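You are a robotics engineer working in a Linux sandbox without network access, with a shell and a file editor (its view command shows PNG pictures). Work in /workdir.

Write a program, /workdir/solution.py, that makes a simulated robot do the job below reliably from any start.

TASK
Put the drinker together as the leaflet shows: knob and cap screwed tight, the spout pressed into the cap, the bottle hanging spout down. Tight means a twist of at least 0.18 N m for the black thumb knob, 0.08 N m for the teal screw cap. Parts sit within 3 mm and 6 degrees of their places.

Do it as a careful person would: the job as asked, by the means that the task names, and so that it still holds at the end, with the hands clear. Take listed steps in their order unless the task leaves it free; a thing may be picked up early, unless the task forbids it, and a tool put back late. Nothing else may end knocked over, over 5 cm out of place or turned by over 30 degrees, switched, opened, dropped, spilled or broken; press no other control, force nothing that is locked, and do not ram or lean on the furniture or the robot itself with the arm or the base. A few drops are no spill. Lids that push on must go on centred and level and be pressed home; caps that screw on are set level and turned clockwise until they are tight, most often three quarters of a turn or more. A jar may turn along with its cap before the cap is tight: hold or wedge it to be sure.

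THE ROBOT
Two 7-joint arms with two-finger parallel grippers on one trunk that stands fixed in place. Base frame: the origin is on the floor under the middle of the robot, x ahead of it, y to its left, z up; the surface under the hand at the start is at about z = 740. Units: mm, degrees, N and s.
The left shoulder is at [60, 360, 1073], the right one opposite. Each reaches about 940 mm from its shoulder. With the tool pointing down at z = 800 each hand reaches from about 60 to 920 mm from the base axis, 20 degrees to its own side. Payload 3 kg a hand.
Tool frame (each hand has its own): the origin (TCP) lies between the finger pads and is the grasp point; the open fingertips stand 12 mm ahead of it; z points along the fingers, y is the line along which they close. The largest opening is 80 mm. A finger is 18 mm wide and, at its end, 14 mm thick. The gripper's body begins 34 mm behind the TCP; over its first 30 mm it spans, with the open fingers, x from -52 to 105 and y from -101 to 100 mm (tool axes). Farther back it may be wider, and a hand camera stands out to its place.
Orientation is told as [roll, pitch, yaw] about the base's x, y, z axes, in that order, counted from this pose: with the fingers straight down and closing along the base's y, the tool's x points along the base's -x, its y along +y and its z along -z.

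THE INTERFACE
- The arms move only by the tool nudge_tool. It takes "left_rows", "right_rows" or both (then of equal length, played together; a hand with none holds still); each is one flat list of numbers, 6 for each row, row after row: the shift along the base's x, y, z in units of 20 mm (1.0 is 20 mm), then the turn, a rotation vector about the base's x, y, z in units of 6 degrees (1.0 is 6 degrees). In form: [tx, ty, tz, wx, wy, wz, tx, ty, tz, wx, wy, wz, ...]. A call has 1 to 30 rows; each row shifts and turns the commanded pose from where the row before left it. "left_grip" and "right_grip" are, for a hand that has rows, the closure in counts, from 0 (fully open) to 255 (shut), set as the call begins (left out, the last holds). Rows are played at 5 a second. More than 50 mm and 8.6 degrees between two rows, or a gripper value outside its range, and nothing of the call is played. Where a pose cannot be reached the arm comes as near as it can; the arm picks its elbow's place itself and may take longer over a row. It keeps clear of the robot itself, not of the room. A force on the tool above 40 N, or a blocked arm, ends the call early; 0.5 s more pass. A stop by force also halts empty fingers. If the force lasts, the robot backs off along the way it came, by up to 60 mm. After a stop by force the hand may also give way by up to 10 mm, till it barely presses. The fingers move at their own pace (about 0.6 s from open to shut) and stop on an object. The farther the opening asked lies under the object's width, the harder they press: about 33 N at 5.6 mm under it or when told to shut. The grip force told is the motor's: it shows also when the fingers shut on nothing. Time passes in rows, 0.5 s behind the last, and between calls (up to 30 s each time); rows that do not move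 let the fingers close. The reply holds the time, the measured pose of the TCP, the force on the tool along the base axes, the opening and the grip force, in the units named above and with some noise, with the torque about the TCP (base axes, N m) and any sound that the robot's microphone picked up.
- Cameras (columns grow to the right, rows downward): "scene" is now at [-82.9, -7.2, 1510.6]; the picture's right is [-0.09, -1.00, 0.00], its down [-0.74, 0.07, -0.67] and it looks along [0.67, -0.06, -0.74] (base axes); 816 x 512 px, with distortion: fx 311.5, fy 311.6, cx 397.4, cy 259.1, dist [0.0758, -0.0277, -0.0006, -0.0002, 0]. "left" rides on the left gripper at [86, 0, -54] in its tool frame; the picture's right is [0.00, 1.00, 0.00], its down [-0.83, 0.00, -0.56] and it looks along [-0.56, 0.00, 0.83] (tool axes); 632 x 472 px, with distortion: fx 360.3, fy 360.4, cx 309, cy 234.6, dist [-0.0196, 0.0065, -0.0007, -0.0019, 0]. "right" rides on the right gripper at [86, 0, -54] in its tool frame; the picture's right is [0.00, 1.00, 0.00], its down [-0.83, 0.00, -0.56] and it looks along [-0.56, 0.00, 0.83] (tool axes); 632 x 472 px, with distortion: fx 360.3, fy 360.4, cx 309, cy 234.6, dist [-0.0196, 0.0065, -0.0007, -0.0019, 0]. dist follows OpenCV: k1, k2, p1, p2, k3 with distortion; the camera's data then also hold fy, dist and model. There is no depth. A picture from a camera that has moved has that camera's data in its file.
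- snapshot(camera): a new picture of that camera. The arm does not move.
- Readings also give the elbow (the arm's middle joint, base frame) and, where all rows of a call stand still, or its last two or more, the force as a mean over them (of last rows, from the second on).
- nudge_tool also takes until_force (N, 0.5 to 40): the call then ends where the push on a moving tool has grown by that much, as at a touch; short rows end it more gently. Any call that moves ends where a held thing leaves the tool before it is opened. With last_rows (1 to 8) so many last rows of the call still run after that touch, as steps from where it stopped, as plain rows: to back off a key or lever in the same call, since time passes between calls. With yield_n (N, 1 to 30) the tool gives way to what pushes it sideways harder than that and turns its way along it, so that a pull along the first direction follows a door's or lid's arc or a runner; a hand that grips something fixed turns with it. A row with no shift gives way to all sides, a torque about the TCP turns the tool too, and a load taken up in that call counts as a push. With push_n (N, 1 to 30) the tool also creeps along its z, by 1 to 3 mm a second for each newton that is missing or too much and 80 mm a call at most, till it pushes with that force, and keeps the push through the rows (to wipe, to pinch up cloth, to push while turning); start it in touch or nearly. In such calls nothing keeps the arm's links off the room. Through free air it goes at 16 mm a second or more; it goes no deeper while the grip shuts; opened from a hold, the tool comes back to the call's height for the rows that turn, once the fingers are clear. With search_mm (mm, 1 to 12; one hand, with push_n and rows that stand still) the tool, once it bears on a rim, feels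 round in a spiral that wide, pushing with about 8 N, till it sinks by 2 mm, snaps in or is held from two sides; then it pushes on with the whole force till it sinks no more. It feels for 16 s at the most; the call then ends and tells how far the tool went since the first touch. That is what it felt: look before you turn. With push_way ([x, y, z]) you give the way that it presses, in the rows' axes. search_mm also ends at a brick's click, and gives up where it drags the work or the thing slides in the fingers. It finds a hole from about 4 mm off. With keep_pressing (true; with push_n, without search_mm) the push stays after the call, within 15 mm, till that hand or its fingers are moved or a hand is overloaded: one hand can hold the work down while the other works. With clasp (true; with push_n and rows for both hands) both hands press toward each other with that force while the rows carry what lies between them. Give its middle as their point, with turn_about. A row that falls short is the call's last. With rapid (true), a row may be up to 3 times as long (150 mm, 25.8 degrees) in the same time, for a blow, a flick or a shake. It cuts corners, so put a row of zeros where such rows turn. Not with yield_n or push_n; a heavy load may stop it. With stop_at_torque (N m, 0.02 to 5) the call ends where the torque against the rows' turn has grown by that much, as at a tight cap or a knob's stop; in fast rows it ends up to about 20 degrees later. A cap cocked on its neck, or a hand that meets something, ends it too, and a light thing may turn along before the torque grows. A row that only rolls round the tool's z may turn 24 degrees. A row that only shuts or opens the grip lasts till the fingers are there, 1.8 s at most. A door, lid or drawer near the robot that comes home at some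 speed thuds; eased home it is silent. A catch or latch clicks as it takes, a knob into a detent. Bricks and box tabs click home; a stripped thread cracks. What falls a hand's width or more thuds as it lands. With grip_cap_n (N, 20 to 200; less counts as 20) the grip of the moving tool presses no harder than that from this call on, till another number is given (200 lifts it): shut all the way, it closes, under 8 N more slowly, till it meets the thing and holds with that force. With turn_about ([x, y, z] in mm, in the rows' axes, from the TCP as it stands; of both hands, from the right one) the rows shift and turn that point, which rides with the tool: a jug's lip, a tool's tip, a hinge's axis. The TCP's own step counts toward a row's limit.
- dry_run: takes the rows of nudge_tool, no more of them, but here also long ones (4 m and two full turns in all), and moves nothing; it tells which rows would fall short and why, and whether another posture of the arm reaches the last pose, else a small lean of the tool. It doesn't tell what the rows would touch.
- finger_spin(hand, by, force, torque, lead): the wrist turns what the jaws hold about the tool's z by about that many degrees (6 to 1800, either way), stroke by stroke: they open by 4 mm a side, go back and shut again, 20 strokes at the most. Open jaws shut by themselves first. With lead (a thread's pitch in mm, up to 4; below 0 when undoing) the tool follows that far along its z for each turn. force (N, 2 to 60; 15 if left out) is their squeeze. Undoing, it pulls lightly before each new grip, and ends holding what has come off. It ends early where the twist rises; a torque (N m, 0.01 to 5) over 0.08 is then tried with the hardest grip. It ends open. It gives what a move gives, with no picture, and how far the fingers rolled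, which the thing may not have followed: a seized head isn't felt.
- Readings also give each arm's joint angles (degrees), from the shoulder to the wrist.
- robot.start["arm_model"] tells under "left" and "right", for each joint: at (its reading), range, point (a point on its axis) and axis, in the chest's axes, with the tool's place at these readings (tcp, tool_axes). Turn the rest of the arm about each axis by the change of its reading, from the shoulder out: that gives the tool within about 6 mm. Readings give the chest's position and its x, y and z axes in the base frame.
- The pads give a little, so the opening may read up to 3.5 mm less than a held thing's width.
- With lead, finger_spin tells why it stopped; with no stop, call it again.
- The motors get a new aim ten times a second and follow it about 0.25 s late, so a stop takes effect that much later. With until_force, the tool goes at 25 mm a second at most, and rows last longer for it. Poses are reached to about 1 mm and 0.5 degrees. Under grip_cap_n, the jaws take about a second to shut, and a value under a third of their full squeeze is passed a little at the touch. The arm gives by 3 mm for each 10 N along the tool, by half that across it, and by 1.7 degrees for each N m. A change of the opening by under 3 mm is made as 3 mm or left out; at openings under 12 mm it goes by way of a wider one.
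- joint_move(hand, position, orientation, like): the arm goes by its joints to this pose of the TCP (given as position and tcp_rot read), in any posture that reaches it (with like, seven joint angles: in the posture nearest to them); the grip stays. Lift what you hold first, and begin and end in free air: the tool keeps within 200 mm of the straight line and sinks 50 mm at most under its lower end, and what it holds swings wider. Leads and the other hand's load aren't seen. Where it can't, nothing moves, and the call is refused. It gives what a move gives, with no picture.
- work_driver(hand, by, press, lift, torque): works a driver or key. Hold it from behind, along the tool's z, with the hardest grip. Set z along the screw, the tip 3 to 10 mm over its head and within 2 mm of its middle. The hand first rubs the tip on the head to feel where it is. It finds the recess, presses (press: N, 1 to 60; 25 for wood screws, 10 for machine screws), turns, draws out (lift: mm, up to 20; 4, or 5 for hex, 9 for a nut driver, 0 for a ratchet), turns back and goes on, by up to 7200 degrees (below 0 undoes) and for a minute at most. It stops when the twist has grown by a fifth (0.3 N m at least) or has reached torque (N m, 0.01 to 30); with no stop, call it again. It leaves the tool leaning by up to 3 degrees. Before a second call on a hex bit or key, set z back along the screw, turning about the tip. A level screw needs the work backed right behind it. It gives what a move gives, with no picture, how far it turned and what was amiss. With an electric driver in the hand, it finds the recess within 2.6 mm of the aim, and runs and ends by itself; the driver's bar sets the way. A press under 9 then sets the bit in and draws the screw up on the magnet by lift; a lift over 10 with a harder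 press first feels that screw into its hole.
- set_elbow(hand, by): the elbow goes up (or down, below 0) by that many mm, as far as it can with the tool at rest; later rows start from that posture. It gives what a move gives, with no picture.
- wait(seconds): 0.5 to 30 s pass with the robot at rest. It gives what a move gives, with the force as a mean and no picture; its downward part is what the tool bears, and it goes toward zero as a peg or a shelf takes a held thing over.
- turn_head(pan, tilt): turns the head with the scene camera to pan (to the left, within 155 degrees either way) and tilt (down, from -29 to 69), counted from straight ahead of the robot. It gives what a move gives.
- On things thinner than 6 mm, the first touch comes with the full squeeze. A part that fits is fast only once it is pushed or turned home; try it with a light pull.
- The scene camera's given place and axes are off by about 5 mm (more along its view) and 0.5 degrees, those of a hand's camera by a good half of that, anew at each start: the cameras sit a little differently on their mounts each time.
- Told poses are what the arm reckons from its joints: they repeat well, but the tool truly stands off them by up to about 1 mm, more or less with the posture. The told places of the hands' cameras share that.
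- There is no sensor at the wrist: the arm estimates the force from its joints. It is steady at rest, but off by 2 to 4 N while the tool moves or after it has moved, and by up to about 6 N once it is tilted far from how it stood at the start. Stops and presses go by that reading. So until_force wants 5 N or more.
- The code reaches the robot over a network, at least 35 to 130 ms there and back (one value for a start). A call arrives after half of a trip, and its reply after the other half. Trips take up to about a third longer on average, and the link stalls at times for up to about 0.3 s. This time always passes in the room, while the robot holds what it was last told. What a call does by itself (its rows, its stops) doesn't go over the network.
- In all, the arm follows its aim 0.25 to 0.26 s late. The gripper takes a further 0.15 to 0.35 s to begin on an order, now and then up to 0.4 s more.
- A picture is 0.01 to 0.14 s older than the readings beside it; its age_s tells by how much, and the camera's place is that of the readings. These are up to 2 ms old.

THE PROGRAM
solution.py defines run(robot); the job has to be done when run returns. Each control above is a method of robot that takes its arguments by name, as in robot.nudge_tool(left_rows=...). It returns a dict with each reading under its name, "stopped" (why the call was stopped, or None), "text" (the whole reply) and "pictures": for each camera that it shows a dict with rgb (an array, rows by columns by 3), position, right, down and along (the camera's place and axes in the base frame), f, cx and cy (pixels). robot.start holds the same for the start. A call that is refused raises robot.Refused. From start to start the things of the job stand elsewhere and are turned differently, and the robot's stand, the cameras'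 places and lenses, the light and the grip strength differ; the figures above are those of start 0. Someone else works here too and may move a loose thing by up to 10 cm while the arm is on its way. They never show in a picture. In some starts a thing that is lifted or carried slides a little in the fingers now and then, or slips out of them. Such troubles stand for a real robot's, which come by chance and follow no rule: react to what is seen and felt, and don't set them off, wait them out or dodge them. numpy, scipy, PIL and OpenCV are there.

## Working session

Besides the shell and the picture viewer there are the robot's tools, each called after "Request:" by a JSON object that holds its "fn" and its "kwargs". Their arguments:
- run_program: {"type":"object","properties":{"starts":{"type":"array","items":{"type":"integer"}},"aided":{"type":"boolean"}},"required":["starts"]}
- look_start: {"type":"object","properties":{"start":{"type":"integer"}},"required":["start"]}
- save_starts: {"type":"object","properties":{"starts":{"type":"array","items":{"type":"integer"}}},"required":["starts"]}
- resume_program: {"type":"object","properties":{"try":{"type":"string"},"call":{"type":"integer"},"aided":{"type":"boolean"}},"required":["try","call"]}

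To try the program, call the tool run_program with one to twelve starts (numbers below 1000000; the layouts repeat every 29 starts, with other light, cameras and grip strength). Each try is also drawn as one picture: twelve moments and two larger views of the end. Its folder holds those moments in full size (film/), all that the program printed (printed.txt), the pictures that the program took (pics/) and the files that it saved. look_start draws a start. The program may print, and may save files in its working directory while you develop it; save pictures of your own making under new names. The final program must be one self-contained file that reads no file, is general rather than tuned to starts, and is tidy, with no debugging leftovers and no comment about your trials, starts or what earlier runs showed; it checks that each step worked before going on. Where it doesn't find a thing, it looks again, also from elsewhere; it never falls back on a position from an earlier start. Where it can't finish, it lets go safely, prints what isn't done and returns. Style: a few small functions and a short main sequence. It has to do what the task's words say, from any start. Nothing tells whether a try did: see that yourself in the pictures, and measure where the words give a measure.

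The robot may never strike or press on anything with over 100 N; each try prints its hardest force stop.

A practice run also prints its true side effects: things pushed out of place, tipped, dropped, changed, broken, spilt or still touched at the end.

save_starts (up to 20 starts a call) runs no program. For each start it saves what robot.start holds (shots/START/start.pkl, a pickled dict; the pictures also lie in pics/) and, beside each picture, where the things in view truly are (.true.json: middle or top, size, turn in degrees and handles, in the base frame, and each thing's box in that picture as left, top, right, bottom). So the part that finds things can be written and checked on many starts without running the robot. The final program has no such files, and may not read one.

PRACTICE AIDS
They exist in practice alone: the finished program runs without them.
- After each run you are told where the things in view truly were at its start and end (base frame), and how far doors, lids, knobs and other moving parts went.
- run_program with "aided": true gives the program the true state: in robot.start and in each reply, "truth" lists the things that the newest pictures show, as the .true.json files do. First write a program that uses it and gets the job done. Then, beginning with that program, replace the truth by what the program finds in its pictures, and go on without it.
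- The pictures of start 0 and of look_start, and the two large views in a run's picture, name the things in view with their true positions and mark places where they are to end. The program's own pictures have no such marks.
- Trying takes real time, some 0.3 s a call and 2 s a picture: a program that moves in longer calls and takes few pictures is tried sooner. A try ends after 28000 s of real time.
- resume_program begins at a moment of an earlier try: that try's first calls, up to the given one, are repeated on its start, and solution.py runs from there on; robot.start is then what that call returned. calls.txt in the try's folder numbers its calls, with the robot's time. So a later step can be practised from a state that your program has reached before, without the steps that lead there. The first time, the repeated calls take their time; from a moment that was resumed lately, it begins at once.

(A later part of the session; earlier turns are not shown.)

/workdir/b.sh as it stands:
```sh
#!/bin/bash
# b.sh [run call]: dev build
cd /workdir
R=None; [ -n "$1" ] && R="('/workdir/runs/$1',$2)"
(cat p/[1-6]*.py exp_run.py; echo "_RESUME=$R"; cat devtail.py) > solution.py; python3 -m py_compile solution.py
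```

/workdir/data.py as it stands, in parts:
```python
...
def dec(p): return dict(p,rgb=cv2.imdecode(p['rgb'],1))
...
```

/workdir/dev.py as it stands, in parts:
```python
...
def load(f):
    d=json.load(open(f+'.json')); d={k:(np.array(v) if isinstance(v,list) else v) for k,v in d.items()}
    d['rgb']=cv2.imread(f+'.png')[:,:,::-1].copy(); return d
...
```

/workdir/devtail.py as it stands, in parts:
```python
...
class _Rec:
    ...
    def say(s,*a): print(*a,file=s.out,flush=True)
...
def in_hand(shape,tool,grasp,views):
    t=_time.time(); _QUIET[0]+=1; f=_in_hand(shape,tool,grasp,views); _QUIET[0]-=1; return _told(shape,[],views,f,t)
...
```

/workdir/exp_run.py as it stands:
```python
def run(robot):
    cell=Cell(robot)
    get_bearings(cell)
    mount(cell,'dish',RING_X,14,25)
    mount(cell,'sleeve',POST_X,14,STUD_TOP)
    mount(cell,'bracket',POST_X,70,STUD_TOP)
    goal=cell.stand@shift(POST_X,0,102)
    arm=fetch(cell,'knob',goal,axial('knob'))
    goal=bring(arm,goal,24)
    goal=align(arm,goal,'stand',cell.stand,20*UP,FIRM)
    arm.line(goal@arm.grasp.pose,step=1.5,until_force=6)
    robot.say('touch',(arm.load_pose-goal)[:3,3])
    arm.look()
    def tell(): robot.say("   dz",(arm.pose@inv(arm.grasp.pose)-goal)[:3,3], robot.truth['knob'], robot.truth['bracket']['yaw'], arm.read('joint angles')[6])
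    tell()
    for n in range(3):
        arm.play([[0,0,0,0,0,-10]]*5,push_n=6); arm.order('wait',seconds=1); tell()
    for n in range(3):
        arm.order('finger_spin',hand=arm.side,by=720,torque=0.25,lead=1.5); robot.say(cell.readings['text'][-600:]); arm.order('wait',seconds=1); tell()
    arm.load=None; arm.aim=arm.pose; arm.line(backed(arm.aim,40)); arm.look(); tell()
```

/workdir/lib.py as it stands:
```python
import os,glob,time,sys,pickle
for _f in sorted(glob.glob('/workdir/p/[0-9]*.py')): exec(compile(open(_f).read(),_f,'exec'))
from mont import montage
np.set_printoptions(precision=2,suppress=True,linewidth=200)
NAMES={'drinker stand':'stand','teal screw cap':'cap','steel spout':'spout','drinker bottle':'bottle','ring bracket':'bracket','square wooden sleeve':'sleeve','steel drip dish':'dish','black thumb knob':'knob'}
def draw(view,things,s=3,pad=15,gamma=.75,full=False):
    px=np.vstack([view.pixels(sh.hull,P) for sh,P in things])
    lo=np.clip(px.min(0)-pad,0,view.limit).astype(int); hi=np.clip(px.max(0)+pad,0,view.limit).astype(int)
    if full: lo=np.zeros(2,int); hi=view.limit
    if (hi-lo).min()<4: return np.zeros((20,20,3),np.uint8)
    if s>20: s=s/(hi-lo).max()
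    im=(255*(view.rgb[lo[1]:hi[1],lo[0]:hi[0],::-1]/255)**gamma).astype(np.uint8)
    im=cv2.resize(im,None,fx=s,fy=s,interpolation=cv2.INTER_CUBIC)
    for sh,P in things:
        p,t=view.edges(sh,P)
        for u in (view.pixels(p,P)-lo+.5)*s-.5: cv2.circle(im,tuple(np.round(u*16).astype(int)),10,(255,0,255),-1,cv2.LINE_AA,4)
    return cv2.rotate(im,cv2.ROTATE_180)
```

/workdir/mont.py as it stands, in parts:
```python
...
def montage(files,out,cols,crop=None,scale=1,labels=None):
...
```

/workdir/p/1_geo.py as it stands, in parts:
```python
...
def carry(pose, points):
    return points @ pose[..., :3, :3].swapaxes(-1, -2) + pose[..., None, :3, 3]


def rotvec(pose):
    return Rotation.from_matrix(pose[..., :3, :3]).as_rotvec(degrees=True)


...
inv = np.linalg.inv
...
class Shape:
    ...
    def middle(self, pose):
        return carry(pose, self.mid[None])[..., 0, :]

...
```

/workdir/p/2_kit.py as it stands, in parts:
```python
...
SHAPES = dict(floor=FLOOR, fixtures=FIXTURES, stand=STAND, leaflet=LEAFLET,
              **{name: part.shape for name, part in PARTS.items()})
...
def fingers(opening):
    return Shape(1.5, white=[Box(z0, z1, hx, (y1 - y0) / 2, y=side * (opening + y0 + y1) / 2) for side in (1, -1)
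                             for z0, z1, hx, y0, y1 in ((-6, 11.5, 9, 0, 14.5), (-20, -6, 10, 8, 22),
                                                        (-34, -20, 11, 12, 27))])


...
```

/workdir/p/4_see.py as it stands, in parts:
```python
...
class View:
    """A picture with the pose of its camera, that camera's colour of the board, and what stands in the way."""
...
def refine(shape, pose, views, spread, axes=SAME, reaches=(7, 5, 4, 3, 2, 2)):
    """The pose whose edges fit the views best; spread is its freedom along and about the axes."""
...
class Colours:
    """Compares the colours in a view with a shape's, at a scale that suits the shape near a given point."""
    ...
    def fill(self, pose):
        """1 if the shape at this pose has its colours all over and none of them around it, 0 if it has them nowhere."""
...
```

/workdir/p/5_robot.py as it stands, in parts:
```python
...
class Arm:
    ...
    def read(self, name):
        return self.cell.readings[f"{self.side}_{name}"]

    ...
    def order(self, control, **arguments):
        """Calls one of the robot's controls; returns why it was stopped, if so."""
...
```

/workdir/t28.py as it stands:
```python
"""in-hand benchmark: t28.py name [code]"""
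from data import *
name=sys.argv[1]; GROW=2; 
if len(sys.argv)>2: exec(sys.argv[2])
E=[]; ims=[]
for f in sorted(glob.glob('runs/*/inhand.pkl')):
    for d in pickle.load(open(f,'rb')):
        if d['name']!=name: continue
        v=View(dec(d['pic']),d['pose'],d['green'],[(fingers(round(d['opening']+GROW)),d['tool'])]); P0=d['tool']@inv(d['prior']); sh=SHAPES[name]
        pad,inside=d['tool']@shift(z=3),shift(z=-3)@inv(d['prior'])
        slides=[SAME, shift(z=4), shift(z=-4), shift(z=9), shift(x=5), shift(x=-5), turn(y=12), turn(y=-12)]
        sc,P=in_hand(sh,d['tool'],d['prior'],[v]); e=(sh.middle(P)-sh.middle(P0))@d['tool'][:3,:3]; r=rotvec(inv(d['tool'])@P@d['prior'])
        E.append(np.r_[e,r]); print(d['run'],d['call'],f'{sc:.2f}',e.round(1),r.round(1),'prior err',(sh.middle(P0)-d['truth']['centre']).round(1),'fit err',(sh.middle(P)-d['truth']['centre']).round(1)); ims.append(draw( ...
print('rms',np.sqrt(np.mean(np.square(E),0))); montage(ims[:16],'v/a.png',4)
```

Request:
{"fn": "resume_program", "kwargs": {"try": "016_start28", "call": 209, "aided": true}}

```text
start 28: the program ran to its end; ended at 558 s after 15 calls; force stops 0; side effects: none; picture: runs/017_start28/film.png
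truly, at the start (base frame, mm): steel drip dish middle [611.0, 73.0, 764.0], turned 146.0 degrees; square wooden sleeve middle [493.0, 10.0, 785.0], turned -45.0 degrees; ring bracket middle [451.0, 208.0, 773.0], turned 88.0 degrees; drinker bottle middle [653.0, -281.0, 807.0], turned -20.0 degrees; black thumb knob middle [667.0, -19.0, 765.0], turned -112.0 degrees; teal screw cap middle [599.0, -358.0, 769.0], turned 122.0 degrees; steel spout middle [405.0, -312.0, 765.0], turned 30.0 degrees; drinker stand middle [523.0, -90.0, 814.0], turned -90.0 degrees; drinker kit board middle [523.0, -90.0, 759.0], turned -90.0 degrees; drinker leaflet middle [817.0, -5.0, 873.0], turned -96.0 degrees
truly, at the end (base frame, mm): steel drip dish middle [506.0, -90.0, 778.0], turned 120.0 degrees; square wooden sleeve middle [561.0, -91.0, 799.0], turned -91.0 degrees; ring bracket middle [528.0, -90.0, 843.0], turned -91.0 degrees; drinker bottle middle [653.0, -281.0, 807.0], turned -20.0 degrees; black thumb knob middle [561.0, -91.0, 867.0], turned -123.0 degrees; teal screw cap middle [599.0, -358.0, 769.0], turned 122.0 degrees; steel spout middle [404.0, -310.0, 765.0], turned 120.0 degrees; drinker stand middle [523.0, -90.0, 814.0], turned -91.0 degrees; drinker kit board middle [523.0, -90.0, 759.0], turned -90.0 degrees; drinker leaflet middle [817.0, -5.0, 873.0], turned -96.0 degrees
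real 401s cpu 37s
```

```bash
cd /workdir && sed -n '/^touch/,$p' runs/017_start28/trace.txt | grep -v "^left_\|^right_\|^chest\|^head" | cut -c1-480; python3 - <<'EOF'
import pickle
log=pickle.load(open('/workdir/runs/017_start28/log.pkl','rb'))
for n,k,r in log[209:]:
    if n=='finger_spin': print(repr(r['stopped']),[k for k in r if not k.startswith(('left_','right_'))]); print(r['text'].split('\n')[0][:500])
EOF
```

```text
touch [0.3 0.2 5.2]
   dz [0.3 0.1 5.2] {'name': 'black thumb knob', 'centre': [561.0, -90.0, 873.0], 'size': [26.0, 26.0, 17.0], 'yaw': -102.0, 'tilt': 0, 'foot_top_z': [865.0, 882.0]} -89.0 27.6
   #210 379s nudge r [560.9 -90.6 879.2] [  0.7   1.3 -49.9] F [-3.1  0.3  5.8] M [-0.22, -0.2, 0.11] op 24.8 {'push_n': 6} 
   dz [ 0.5 -0.4  5.2] {'name': 'black thumb knob', 'centre': [561.0, -90.0, 873.0], 'size': [26.0, 26.0, 17.0], 'yaw': -154.0, 'tilt': 0, 'foot_top_z': [865.0, 882.0]} -90.0 74.0
   #212 382s nudge r [560.7 -90.7 879.1] [  0.6   1.4 -99.8] F [-3.7  1.6  5.4] M [-0.18, -0.21, 0.32] op 24.8 {'push_n': 6} 
   dz [ 0.3 -0.5  5.1] {'name': 'black thumb knob', 'centre': [561.0, -90.0, 873.0], 'size': [26.0, 26.0, 17.0], 'yaw': 156.0, 'tilt': 0, 'foot_top_z': [865.0, 882.0]} -90.0 118.7
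   #214 385s nudge r [561.  -90.1 879.3] [   0.3    1.3 -135.1] F [-1.8  2.   4.2] M [-0.1, -0.02, 0.19] op 24.8 {'push_n': 6} right hand out of reach, approached as far as the arm can: row 4 (row 4: joint 7 at its end (1 is at the shoulder); short by 0.0 mm and 5.0 degrees)
   dz [ 0.4 -0.3  5.3] {'name': 'black thumb knob', 'centre': [561.0, -90.0, 873.0], 'size': [26.0, 26.0, 17.0], 'yaw': 120.0, 'tilt': 0, 'foot_top_z': [864.0, 882.0]} -90.0 118.9
   #216 447s finge r [560.9 -90.  877.7] [-0.6 -1.6 44. ] F [-0.3  1.9 -1.6] M [-0.29, -0.19, -0.05] op 38.9 {'by': 720, 'torque': 0.25, 'lead': 1.5} fingers rolled: 720.0 | strokes: 6
er_force: 0.0
fingers rolled: 720.0
strokes: 6
   dz [1.1 0.5 3.7] {'name': 'black thumb knob', 'centre': [561.0, -90.0, 871.0], 'size': [26.0, 26.0, 17.0], 'yaw': 119.0, 'tilt': 0, 'foot_top_z': [862.0, 879.0]} -90.0 -25.6
   #218 502s finge r [561.  -90.6 876.2] [-0.4 -2.  43.5] F [-0.7  1.9  0.2] M [-0.39, 0.13, 0.04] op 38.9 {'by': 720, 'torque': 0.25, 'lead': 1.5} fingers rolled: 720.0 | strokes: 6
_gripper_force: 0.1
fingers rolled: 720.0
strokes: 6
   dz [ 1.2 -0.   2.2] {'name': 'black thumb knob', 'centre': [561.0, -91.0, 869.0], 'size': [26.0, 26.0, 17.0], 'yaw': 118.0, 'tilt': 0, 'foot_top_z': [860.0, 877.0]} -91.0 -17.7
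   #220 554s finge r [560.9 -90.9 874.9] [-0.3 -1.5 43.2] F [-1.   1.3 -0.2] M [-0.2, -0.1, 0.01] op 38.9 {'by': 720, 'torque': 0.25, 'lead': 1.5} fingers rolled: 565.0 | strokes: 6 | stopped: the twist at the wrist rose to the torque asked for
3, -0.2, 65.3, 0.8]
fingers rolled: 565.0
strokes: 6
stopped: the twist at the wrist rose to the torque asked for
   dz [ 0.9 -0.4  0.9] {'name': 'black thumb knob', 'centre': [561.0, -91.0, 867.0], 'size': [26.0, 26.0, 17.0], 'yaw': -123.0, 'tilt': 0, 'foot_top_z': [859.0, 876.0]} -91.0 -16.1
   #222 556s nudge r [560.9 -90.8 915. ] [-0.3 -1.5 43.2] F [-1.4  1.5 -2.3] M [-0.14, -0.16, -0.08] op 38.9  
   dz [ 0.9 -0.3 40.8] {'name': 'black thumb knob', 'centre': [561.0, -91.0, 867.0], 'size': [26.0, 26.0, 17.0], 'yaw': -123.0, 'tilt': 0, 'foot_top_z': [859.0, 876.0]} -91.0 -15.7
None ['stopped', 'text', 'time_s', 'chest position', 'chest axes', 'head pan, tilt', 'fingers rolled', 'strokes', 'truth', 'pictures']
time_s: 446.9
None ['stopped', 'text', 'time_s', 'chest position', 'chest axes', 'head pan, tilt', 'fingers rolled', 'strokes', 'truth', 'pictures']
time_s: 502.0
'the twist at the wrist rose to the torque asked for' ['stopped', 'text', 'time_s', 'chest position', 'chest axes', 'head pan, tilt', 'fingers rolled', 'strokes', 'truth', 'pictures']
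time_s: 553.8
```

```bash
cd /workdir && python3 - <<'EOF'
s=open('exp_run.py').read()
s=s.replace("    arm.load=None; arm.aim=arm.pose;","""    for tq in (0.1,0.15,0.2,0.25,0.3,0.35,0.4,0.5,0.6,0.8):
        arm.order('finger_spin',hand=arm.side,by=120,torque=tq,lead=1); arm.order('wait',seconds=1); robot.say(tq,robot.truth['knob']['yaw'],robot.truth['stand']['yaw'],robot.truth['bracket']['yaw'])
    arm.load=None; arm.aim=arm.pose;""")
open('exp_run.py','w').write(s)
EOF
./b.sh 017_start28 221
```

```text
(no output)
```

Request:
{"fn": "resume_program", "kwargs": {"try": "017_start28", "call": 221, "aided": true}}

```text
start 28: the program ran to its end; ended at 770 s after 23 calls; force stops 0; side effects: none; picture: runs/018_start28/film.png
truly, at the start (base frame, mm): steel drip dish middle [611.0, 73.0, 764.0], turned 146.0 degrees; square wooden sleeve middle [493.0, 10.0, 785.0], turned -45.0 degrees; ring bracket middle [451.0, 208.0, 773.0], turned 88.0 degrees; drinker bottle middle [653.0, -281.0, 807.0], turned -20.0 degrees; black thumb knob middle [667.0, -19.0, 765.0], turned -112.0 degrees; teal screw cap middle [599.0, -358.0, 769.0], turned 122.0 degrees; steel spout middle [405.0, -312.0, 765.0], turned 30.0 degrees; drinker stand middle [523.0, -90.0, 814.0], turned -90.0 degrees; drinker kit board middle [523.0, -90.0, 759.0], turned -90.0 degrees; drinker leaflet middle [817.0, -5.0, 873.0], turned -96.0 degrees
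truly, at the end (base frame, mm): steel drip dish middle [506.0, -90.0, 778.0], turned 121.0 degrees; square wooden sleeve middle [561.0, -91.0, 799.0], turned -91.0 degrees; ring bracket middle [528.0, -90.0, 843.0], turned -91.0 degrees; drinker bottle middle [653.0, -281.0, 807.0], turned -20.0 degrees; black thumb knob middle [561.0, -91.0, 867.0], turned -131.0 degrees; teal screw cap middle [599.0, -358.0, 769.0], turned 122.0 degrees; steel spout middle [404.0, -311.0, 765.0], turned 120.0 degrees; drinker stand middle [523.0, -90.0, 814.0], turned -91.0 degrees; drinker kit board middle [523.0, -90.0, 759.0], turned -90.0 degrees; drinker leaflet middle [817.0, -5.0, 873.0], turned -96.0 degrees
real 327s cpu 48s
```

```bash
cd /workdir && sed -n '/#220/,$p' runs/018_start28/trace.txt | grep -v "^left_\|^right_\|^chest\|^head" | cut -c1-330 | tail -23; for n in dish sleeve bracket knob; do python3 t28.py $n | grep -v "015_" | cut -c4-; done
```

```text
   dz [ 0.9 -0.4  0.9] {'name': 'black thumb knob', 'centre': [561.0, -91.0, 867.0], 'size': [26.0, 26.0, 17.0], 'yaw': -123.0, 'tilt': 0, 'foot_top_z': [859.0, 876.0]} -91.0 -16.1
   #222 598s finge r [560.8 -90.3 874.6] [ 0.  -1.5 42.8] F [-0.8  1.3  0.3] M [-0.13, -0.13, 0.07] op 38.9 {'by': 120, 'torque': 0.1, 'lead': 1} fingers rolled: 1.0 | strokes: 2 | stopped: the twist at the wrist rose to the torque asked for
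0.1 -123.0 -90.0 -90.0
   #224 612s finge r [560.5 -90.3 874.7] [ 0.  -1.4 42.1] F [-1.9  0.8 -1.3] M [-0.07, -0.13, -0.07] op 38.9 {'by': 120, 'torque': 0.15, 'lead': 1} fingers rolled: 0.0 | strokes: 2 | stopped: the twist at the wrist rose to the torque asked for
0.15 -123.0 -89.0 -90.0
   #226 626s finge r [560.8 -90.2 874.9] [ 0.  -1.4 41.6] F [-1.8  0.8 -1. ] M [-0.24, -0.25, -0.02] op 38.9 {'by': 120, 'torque': 0.2, 'lead': 1} fingers rolled: 0.0 | strokes: 2 | stopped: the twist at the wrist rose to the torque asked for
0.2 -124.0 -90.0 -90.0
   #228 640s finge r [561.  -90.  874.8] [ 0.  -1.5 40.8] F [ 0.5  1.3 -0.8] M [-0.22, -0.05, 0.04] op 38.9 {'by': 120, 'torque': 0.25, 'lead': 1} fingers rolled: 1.0 | strokes: 2 | stopped: the twist at the wrist rose to the torque asked for
0.25 -124.0 -90.0 -90.0
   #230 655s finge r [561.4 -90.7 874.5] [ 0.  -1.5 33.5] F [-1.2  2.5 -0.5] M [-0.12, 0.03, -0.03] op 39.3 {'by': 120, 'torque': 0.3, 'lead': 1} fingers rolled: 1.0 | strokes: 2 | stopped: the twist at the wrist rose to the torque asked for
0.3 -127.0 -91.0 -91.0
   #232 666s finge r [561.6 -92.2 874.4] [  1.1   0.6 -86.3] F [-1.   0.9 -0.4] M [-0.15, -0.09, 0.02] op 39.1 {'by': 120, 'torque': 0.35, 'lead': 1} fingers rolled: 120.0 | strokes: 2
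0.35 -128.0 -91.0 -91.0
   #234 692s finge r [560.8 -90.7 874.4] [  0.3   0.3 -85.8] F [-1.6  0.7 -1.2] M [-0.26, -0.08, 0.24] op 38.9 {'by': 120, 'torque': 0.4, 'lead': 1} fingers rolled: 120.0 | strokes: 2
0.4 -129.0 -91.0 -91.0
   #236 717s finge r [561.2 -91.1 874.7] [  0.    0.1 -85.3] F [-0.8  1.6 -2.1] M [-0.12, 0.17, 0.16] op 38.9 {'by': 120, 'torque': 0.5, 'lead': 1} fingers rolled: 120.0 | strokes: 2
0.5 -130.0 -91.0 -91.0
   #238 742s finge r [560.8 -91.1 874.7] [  0.   -0.1 -85.1] F [ 0.1  0.8 -2. ] M [-0.1, 0.06, -0.01] op 38.9 {'by': 120, 'torque': 0.6, 'lead': 1} fingers rolled: 120.0 | strokes: 2
0.6 -131.0 -91.0 -91.0
   #240 766s finge r [561.  -91.4 874.1] [  0.   -0.2 -85.1] F [-0.8  0.9 -1.8] M [-0.06, -0.08, 0.05] op 38.9 {'by': 120, 'torque': 0.8, 'lead': 1} fingers rolled: 120.0 | strokes: 2
0.8 -131.0 -91.0 -91.0
   #242 769s nudge r [560.6 -91.2 914.2] [  0.   -0.2 -85.1] F [-1.1  2.5 -1.8] M [-0.39, -0.02, -0.07] op 38.9  
   dz [ 0.2 -1.6 40.2] {'name': 'black thumb knob', 'centre': [561.0, -91.0, 867.0], 'size': [26.0, 26.0, 17.0], 'yaw': -131.0, 'tilt': 0, 'foot_top_z': [859.0, 876.0]} -91.0 110.4
_start28 63 0.29 [-0.1 -0.   0. ] [-0.1 -0.1  0. ] prior err [ 0.4 -0.  -0.4] fit err [ 0.4  0.1 -0.4]
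_start28 68 0.24 [-0.1  0.   0. ] [-0.1 -0.   0. ] prior err [0.6 0.1 0.1] fit err [0.7 0.2 0.1]
_start28 71 0.25 [-0.1  0.   0. ] [-0.1 -0.1  0.1] prior err [0.5 0.3 0.7] fit err [0.6 0.4 0.7]
_start30 62 0.40 [-0.3 -0.  -0.5] [ 0.  -0.3  0. ] prior err [-0.1  1.1 -0.6] fit err [-0.4  0.7 -0.2]
_start30 67 0.30 [-0.3 -0.  -0.5] [-0.  -0.4 -0. ] prior err [ 0.1  1.1 -1.2] fit err [-0.3  0.9 -0.8]
_start30 70 0.33 [-0.3 -0.  -0.5] [ 0.1 -0.4  0. ] prior err [-0.2  1.3 -0.3] fit err [-0.6  1.1  0.1]
_start32 62 0.42 [-0.2 -0.  -0.1] [-0.1  0.3 -0.1] prior err [-0.3  0.3  0.1] fit err [-0.3  0.1  0.2]
_start32 67 0.36 [-0.2 -0.  -0.1] [-0.2  0.4 -0.1] prior err [0.5 0.5 0.1] fit err [0.4 0.4 0.2]
_start32 70 0.35 [-0.2 -0.  -0.1] [-0.3  0.3 -0.2] prior err [0.6 0.5 0.5] fit err [0.5 0.4 0.6]
_start36 62 0.34 [-0.2 -0.  -0.2] [ 0.1 -0.2  0.1] prior err [-0.3 -0.2 -1. ] fit err [-0.2 -0.4 -0.8]
_start36 67 0.24 [-0.2  0.  -0.3] [-0.  -0.5 -0. ] prior err [-0.1 -0.2 -0.3] fit err [-0.3 -0.3 -0.1]
_start36 70 0.27 [-0.2 -0.  -0.3] [ 0.1 -0.4  0. ] prior err [-0.9 -0.2 -0.5] fit err [-1.1 -0.3 -0.3]
_start37 89 0.20 [-1.5 -0.   0.1] [-0.1 -0.8  0.1] prior err [0.5 1.  0.1] fit err [1.2 2.3 0.4]
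_start37 94 0.21 [-1.8 -0.   0.2] [-0.1 -1.3  0. ] prior err [ 0.2  0.8 -0. ] fit err [1.5 2.1 0.2]
_start37 97 0.23 [-1.7 -0.   0.2] [-0.2 -1.   0.1] prior err [ 1.   1.1 -0.5] fit err [ 2.2  2.3 -0.3]
_start41 62 0.27 [-0.2 -0.  -0.1] [ 0.1 -0.1 -0. ] prior err [-0.7 -0.1 -1.1] fit err [-0.6 -0.2 -0.9]
_start41 67 0.30 [-0.2 -0.  -0.2] [ 0.1 -0.5 -0.1] prior err [-0.5  0.6 -1.1] fit err [-0.4  0.4 -0.9]
_start41 70 0.28 [-0.2 -0.  -0.1] [ 0.2 -0.4 -0.1] prior err [ 0.   0.6 -0.6] fit err [ 0.1  0.5 -0.4]
 [0.59 0.01 0.24 0.15 0.49 0.08]
_start28 108 0.64 [-0.1 -0.  -0.1] [-0.  -1.  -0.1] prior err [-0.5  0.2 -0.7] fit err [-0.6  0.3 -0.8]
_start28 113 0.55 [-0.  -0.  -0.1] [-0.1 -1.  -0. ] prior err [-0.5  0.7 -1. ] fit err [-0.5  0.8 -1. ]
_start28 116 0.57 [-0.  -0.  -0.1] [-0. -1. -0.] prior err [-0.4  0.8 -0.6] fit err [-0.4  0.9 -0.6]
_start30 106 0.33 [ 2.8 -0.   3.3] [-0.2  8.7  0.1] prior err [ 0.2 -0.2 -1.2] fit err [ 0.3 -4.5 -0.4]
_start30 111 0.48 [ 0.1 -0.   0. ] [-0.2 -0.1  0.1] prior err [ 0.5 -0.3 -0.7] fit err [ 0.5 -0.3 -0.6]
_start30 114 0.47 [ 0. -0.  0.] [-0.2 -0.2  0.1] prior err [ 0.1  0.1 -0.6] fit err [ 0.1  0.1 -0.5]
_start32 105 0.49 [-0.2 -0.  -0.3] [-0.2  0.1  0.4] prior err [ 0.7 -0.7 -0.6] fit err [ 0.4 -0.5 -0.6]
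_start32 109 0.50 [-0.1 -0.1 -0.2] [-0.1  0.2  0.5] prior err [ 0.   0.3 -1.1] fit err [-0.2  0.3 -1.1]
_start32 112 0.52 [-0.2 -0.1 -0.2] [-0.1  0.2  0.4] prior err [ 0.8  0.3 -1.1] fit err [ 0.6  0.3 -1.1]
_start36 106 0.50 [ 0.  -0.   0.1] [-0.1 -0.1  0.3] prior err [-0.3  0.9 -0.1] fit err [-0.4  0.8 -0.1]
_start36 111 0.58 [ 0.  -0.   0.1] [-0.1 -0.   0.2] prior err [-0.8 -0.2 -0.8] fit err [-0.8 -0.2 -0.8]
_start36 114 0.59 [ 0.  -0.   0.1] [-0.1 -0.   0.1] prior err [ 0.2 -0.3 -1. ] fit err [ 0.2 -0.3 -1. ]
_start41 106 0.58 [ 0.1 -0.   0.1] [ 0.1 -0.8 -0.1] prior err [-1.1  0.3 -1.3] fit err [-1.   0.3 -1.3]
 [0.74 0.03 0.97 0.18 2.61 0.27]
_start28 154 0.39 [-0.1  0.  -0.1] [ 0.8 -0.   1.3] prior err [ 0.1 -0.9 -1.2] fit err [ 0.1 -0.9 -1.1]
_start28 158 0.32 [-0.1  0.  -0.1] [ 0.6 -0.   1.2] prior err [-0.1  1.1 -0.7] fit err [-0.2  1.  -0.6]
_start28 161 0.34 [-0.1  0.  -0.1] [ 0.6 -0.   1.2] prior err [ 0.1  1.1 -1.1] fit err [-0.  1. -1.]
_start30 154 0.27 [-0.1 -0.  -0. ] [-0.5 -0.3  1.3] prior err [ 0.7  1.4 -0.9] fit err [ 0.7  1.4 -0.8]
_start30 158 0.24 [-0. -0. -0.] [-0.3 -0.4  1.4] prior err [ 1.2  2.5 -0.9] fit err [ 1.2  2.5 -0.9]
_start30 161 0.25 [-0. -0. -0.] [-0.3 -0.4  1.4] prior err [ 0.7  2.6 -1. ] fit err [ 0.7  2.5 -1. ]
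_start32 147 0.22 [-0.1 -0.  -0.1] [-0.5 -1.   1.3] prior err [ 1.1 -0.4  0.1] fit err [ 1.1 -0.4  0.2]
_start32 151 0.22 [-0. -0. -0.] [-0.4 -1.2  1.3] prior err [-0.4  0.8 -0.2] fit err [-0.4  0.8 -0.2]
_start32 154 0.21 [-0.1 -0.  -0.1] [-0.3 -1.   1.2] prior err [-0.2  1.8  0.3] fit err [-0.1  1.8  0.3]
_start36 150 0.24 [-1.3 -0.   4.6] [-1.   2.2 -1.2] prior err [ 1.6  1.3 -0.8] fit err [ 1.8  1.1 -5.6]
_start36 154 0.25 [-0.9 -0.1  3.7] [-1.2  1.7 -1.2] prior err [ 0.7  1.5 -0.9] fit err [-0.2  1.4 -4.6]
_start36 157 0.25 [ 0.1 -0.   0. ] [-0.7 -1.2 -1.2] prior err [ 0.9  1.2 -0.8] fit err [ 0.8  1.2 -0.8]
_start36 160 0.25 [-1.2 -0.   4.1] [-1.1  1.6 -1.2] prior err [ 0.7  1.8 -1. ] fit err [-0.1  1.5 -5.2]
 [0.69 0.03 1.86 0.65 1.03 1.18]
_start28 198 0.45 [-0.1  0.  -0.3] [ 0.   0.4 -0. ] prior err [-0.2  0.  -1.3] fit err [-0. -0. -1.]
_start28 202 0.53 [-0.1  0.  -0.2] [ 0.3 -1.4  0. ] prior err [ 0.5 -0.4 -0.9] fit err [ 0.7 -0.4 -0.7]
_start28 205 0.53 [-0.2  0.  -0.2] [ 0.3 -1.3  0. ] prior err [-0.7 -0.3 -0.4] fit err [-0.5 -0.3 -0.2]
_start30 199 0.56 [-0.3 -0.  -0.4] [-0.2 -0.6  0.1] prior err [ 0.3  0.8 -0.5] fit err [ 0.1  0.8 -0.1]
_start30 204 0.57 [-0.2  0.  -0.3] [ 0.1 -0.4 -0. ] prior err [ 0.3  0.7 -0.5] fit err [ 0.4  0.5 -0.2]
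_start30 233 0.42 [-0.1 -0.  -0.1] [-0.  -0.9  0. ] prior err [ 0.3  0.3 -0.7] fit err [ 0.3  0.3 -0.6]
_start30 238 0.59 [-0.1 -0.  -0.1] [-0.   0.3  0. ] prior err [-0.   0.7 -0.6] fit err [-0.1  0.6 -0.5]
_start30 241 0.59 [-0.1 -0.  -0.1] [-0.1  0.4  0. ] prior err [-0.2  0.3 -0.1] fit err [-0.2  0.2 -0. ]
_start32 191 0.54 [-0.  -0.  -0.1] [ 0.2  0.3 -0. ] prior err [-0.5 -0.5  0.1] fit err [-0.4 -0.5  0.2]
_start32 196 0.58 [-0.  -0.  -0.1] [ 0.   0.4 -0. ] prior err [ 0.4  0.4 -0.2] fit err [ 0.3  0.4 -0.1]
_start32 199 0.58 [-0.  -0.  -0.1] [-0.   0.4  0. ] prior err [ 0.4  0.4 -0.3] fit err [ 0.3  0.4 -0.2]
 [0.15 0.02 0.2  0.15 0.72 0.03]
```

```bash
cd /workdir && cat > t29.py <<'EOF'
from data import *
ims=[]
for f in sorted(glob.glob('runs/*/inhand.pkl')):
    for d in pickle.load(open(f,'rb')):
        if d['name']!='bracket': continue
        v=View(dec(d['pic']),d['pose'],d['green'],[(fingers(round(d['opening']+2)),d['tool'])]); P0=d['tool']@inv(d['prior']); sh=SHAPES['bracket']
        sc,P=refine(sh,P0,[v],[2,2,2,4,4,4],d['tool'],(24,20,16,12,8,6,4,3,2)); D=inv(P0)@P
        print(d['run'],d['call'],f'{sc:.2f}','grasp',d['prior'][:3,3].round(0),d['prior'][:3,2].round(1),d['prior'][:3,1].round(0),'origin moved',D[:3,3].round(1),'turn (part axes)',rotvec(D).round(1),'y at pad',carry(inv(d['tool'])@P@d['prior'],np.zeros((1,3)))[0].round(1)); ims.append(draw(v,[(sh,P)],340))
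montage(ims[::3],'v/a.png',4)
EOF
python3 t29.py
```

```text
/015_start0 144 0.77 grasp [-2.  0.  7.] [0.7 0.  0.7] [ 0.  1. -0.] origin moved [-1.1 -0.   0.6] turn (part axes) [-0.3 -0.4  0.6] y at pad [-1.3  0.  -0.4]
/015_start0 148 0.79 grasp [-2.  0.  7.] [0.7 0.  0.7] [ 0.  1. -0.] origin moved [-1.2 -0.   0.7] turn (part axes) [-0.2 -0.4  0.4] y at pad [-1.4  0.  -0.4]
016_start28 154 0.76 grasp [-17.   0.  31.] [-0.  0. -1.] [-0. -1.  0.] origin moved [-0.2 -1.1  0.1] turn (part axes) [0.1 0.3 0.5] y at pad [-0.   1.3 -0.2]
016_start28 158 0.68 grasp [-17.   0.  31.] [-0.  0. -1.] [-0. -1.  0.] origin moved [-0.2 -1.1  0.2] turn (part axes) [0.1 0.3 0.6] y at pad [-0.   1.3 -0.3]
016_start28 161 0.69 grasp [-17.   0.  31.] [-0.  0. -1.] [-0. -1.  0.] origin moved [-0.2 -1.1  0.2] turn (part axes) [0.  0.3 0.7] y at pad [-0.   1.3 -0.2]
016_start30 154 0.87 grasp [-17.  -0.  31.] [ 0. -0. -1.] [0. 1. 0.] origin moved [-0.1 -1.   0.3] turn (part axes) [0.2 0.  0.7] y at pad [ 0.  -1.3 -0.3]
016_start30 158 0.78 grasp [-17.  -0.  31.] [ 0. -0. -1.] [0. 1. 0.] origin moved [-0.  -1.1  0.3] turn (part axes) [0.1 0.  0.6] y at pad [ 0.  -1.3 -0.3]
016_start30 161 0.79 grasp [-17.  -0.  31.] [ 0. -0. -1.] [0. 1. 0.] origin moved [-0.  -1.1  0.3] turn (part axes) [0.1 0.  0.7] y at pad [ 0.  -1.3 -0.3]
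016_start32 147 0.83 grasp [-17.  -0.  31.] [ 0.  0. -1.] [-0.  1. -0.] origin moved [ 0.7 -0.9  0.7] turn (part axes) [ 0.3 -1.9  0.7] y at pad [ 0.3 -1.3 -0.1]
016_start32 151 0.79 grasp [-17.  -0.  31.] [ 0.  0. -1.] [-0.  1. -0.] origin moved [ 0.7 -0.9  0.6] turn (part axes) [ 0.3 -1.8  0.7] y at pad [ 0.3 -1.3 -0.1]
016_start32 154 0.79 grasp [-17.  -0.  31.] [ 0.  0. -1.] [-0.  1. -0.] origin moved [ 0.7 -0.9  0.6] turn (part axes) [ 0.3 -1.8  0.7] y at pad [ 0.3 -1.3 -0.1]
016_start36 150 0.85 grasp [-16.  -0.  31.] [-0.5  0.  -0.9] [ 0.  1. -0.] origin moved [-0.6 -1.8  0.5] turn (part axes) [-1.6  0.4  0.6] y at pad [ 0.6 -1.2 -0.4]
016_start36 154 0.86 grasp [-16.  -0.  31.] [-0.5  0.  -0.9] [ 0.  1. -0.] origin moved [-0.5 -1.7  0.6] turn (part axes) [-1.5  0.3  0.7] y at pad [ 0.6 -1.1 -0.4]
016_start36 157 0.88 grasp [-16.  -0.  31.] [-0.5  0.  -0.9] [ 0.  1. -0.] origin moved [-0.5 -1.7  0.6] turn (part axes) [-1.4  0.3  0.7] y at pad [ 0.6 -1.1 -0.4]
016_start36 160 0.87 grasp [-16.  -0.  31.] [-0.5  0.  -0.9] [ 0.  1. -0.] origin moved [-0.5 -1.7  0.6] turn (part axes) [-1.4  0.3  0.7] y at pad [ 0.7 -1.1 -0.4]
```

```bash
cd /workdir && cat > t29.py <<'EOF'
from data import *
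ims=[];lab=[]
for run,call in (('016_start30',106),('016_start30',111),('016_start37',89),('016_start37',94)):
    for d in pickle.load(open(f'runs/{run}/inhand.pkl','rb')):
        if d['call']!=call: continue
        v=View(dec(d['pic']),d['pose'],d['green'],[(fingers(round(d['opening']+2)),d['tool'])]); P0=d['tool']@inv(d['prior']); sh=SHAPES[d['name']]
        a=refine(sh,P0,[v],[0.15,0.05,0.15,0.5,1,0.7],d['tool']); b=in_hand(sh,d['tool'],d['prior'],[v])
        for P in (P0,a.pose,b.pose):
            s=refine(sh,P,[v],[.001]*6,reaches=(2,)).score; f=Colours(v,sh,sh.middle(P)).fill(P); ims.append(draw(v,[(sh,P)],450)); lab.append(f'{s:.2f} {f:.2f}')
montage(ims[:3]+ims[6:9],'v/a.png',3,labels=lab[:3]+lab[6:9]); print(lab)
EOF
python3 t29.py; grep -B2 -A12 "plan knob" runs/016_start30/trace.txt | cut -c1-200 | head -60
```

```text
['0.36 0.63', '0.41 0.64', '0.56 0.59', '0.52 0.72', '0.56 0.72', '0.55 0.72', '0.29 0.37', '0.42 0.38', '0.54 0.38', '0.27 0.44', '0.36 0.43', '0.49 0.43']
   #185 320s joint r [601.3 -16.9 907.5] [  0.1   5.  -60. ] F [-0.4  0.1  0.9] M [-0.05, 0.01, -0.14] op 33.9  
 @187 judge knob n12 v2 score 0.43 err [-0.   0.3  0.3] tilt 0/0 at [619. -47. 765.] 0.8s
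 plan knob None 1.7s
 plan knob left cost 20.0 w26 at [-0.8  0.  17.9] dir [ 0.3  0.  -1. ] 11.3s
   #188 336s nudge l [ 520.4  379.5 1106.8] [-0.1  0.3 -0.2] F [ 0.6 -0.5 -1.2] M [0.02, 0.01, -0.07] op 37.7 {'left_grip': 140} 
   #189 339s joint r [ 519.6 -420.4 1106.9] [0.2 0.1 0. ] F [ 1.9  0.1 -1.4] M [-0.04, 0.23, -0.12] op 33.9  
   #190 343s joint l [620.  -47.4 892. ] [   0.   -14.9 -179.7] F [ 1.4  1.2 -0.1] M [-0.24, 0.05, -0.04] op 37.7  
   #191 344s joint l [620.4 -46.6 804.2] [   0.   -14.9 -179.7] F [ 2.1 -0.7 -0.2] M [-0.05, 0.09, -0.2] op 37.7  
 @193 judge knob n1 v1 score 0.38 err [0.9 1.3 0.6] tilt 1/0 at [619. -47. 765.] 0.2s
   #194 346s joint l [621.2 -46.  797.7] [   0.   -14.4 -179.7] F [ 2.  -1.5  0.5] M [0.0, 0.13, -0.24] op 37.7  
   #195 348s nudge l [621.4 -45.8 774.7] [   0.   -14.4 -179.7] F [ 2.9 -0.2  0.3] M [-0.12, 0.17, -0.06] op 37.7 {'until_force': 8} 
   #196 349s nudge l [620.5 -46.2 774.7] [   0.   -14.4 -179.7] F [ 3.  -0.2  0.2] M [-0.07, 0.19, -0.14] op 25.2 {'left_grip': 255} 
   #197 351s nudge l [621.  -46.2 805.2] [   0.   -14.3 -179.7] F [ 1.5 -0.9 -1.1] M [0.04, 0.01, -0.15] op 25.2  
 @199 judge knob n0 v1 score 0.32 err [ 0.1  0.8 -0.1] tilt 0/0 at [620. -47. 796.] 0.5s
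 in hand knob: origin [ 3.5  0.  17.1] change [-0.4  0.  -0.3] turn [-0.2 -0.6  0.1]
   #200 354s nudge l [620.8 -46.1 912.1] [   0.   -14.4 -179.7] F [ 2.8 -1.5 -1.1] M [0.08, 0.28, -0.13] op 25.2  
--
   #220 385s joint l [442.6  84.5 909.1] [-0.1  5.  30.2] F [ 2.6  0.  -1.1] M [0.05, 0.31, -0.04] op 35.7  
 @222 judge knob n13 v2 score 0.58 err [-0.5  0.7  0.5] tilt 0/0 at [473. 100. 765.] 1.1s
 plan knob left cost 5.3 w26 at [-0.  0. 18.] dir [ 0.  0. -1.] 1.3s
   #223 390s nudge l [442.6  84.6 909.1] [-0.1  5.  30.1] F [ 2.6  0.  -1.1] M [0.06, 0.31, -0.04] op 35.7 {'left_grip': 140} 
   #224 393s joint l [472.1 100.6 891.9] [ -0.2  -0.2 -79.3] F [ 1.9  0.  -0.6] M [-0.05, 0.13, -0.04] op 35.7  
   #225 394s joint l [472.7 100.7 805.4] [  0.    0.3 -79.2] F [ 1.8 -0.4 -0.7] M [-0.04, -0.01, -0.13] op 35.7  
 @227 judge knob n1 v1 score 0.47 err [-0.5  0.4  0.4] tilt 0/0 at [473. 100. 765.] 0.2s
   #228 396s joint l [472.3 100.8 797.2] [  0.    0.2 -79.2] F [ 2.2 -0.4 -0.8] M [-0.09, 0.07, -0.11] op 35.7  
   #229 398s nudge l [472.5 100.3 775. ] [  0.    0.3 -79.3] F [0.8 0.4 0.4] M [-0.17, -0.05, -0.07] op 35.7 {'until_force': 8} 
   #230 399s nudge l [472.5 100.2 774.9] [  0.    0.3 -79.3] F [1.2 0.2 0. ] M [-0.15, -0.01, -0.08] op 25.2 {'left_grip': 255} 
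   #231 401s nudge l [472.3 100.4 804.9] [ -0.1   0.3 -79.3] F [ 1.8  0.2 -0.6] M [-0.08, 0.11, -0.09] op 25.2  
 @233 judge knob n0 v1 score 0.42 err [ 0.3  0.3 -0.6] tilt 1/0 at [472. 100. 796.] 0.5s
 in hand knob: origin [-0.2 -0.  17.9] change [-0.2 -0.  -0.1] turn [-0.  -0.9  0. ]
   #234 404s nudge l [472.5 100.6 912.7] [  0.    0.3 -79.2] F [ 1.6 -1.  -1.3] M [0.03, 0.14, -0.19] op 25.2  
   #235 406s joint l [560.1 -40.1 911.6] [ -0.2   1.  -89.9] F [ 0.8 -0.2 -0.2] M [-0.11, 0.05, -0.06] op 25.2  
```

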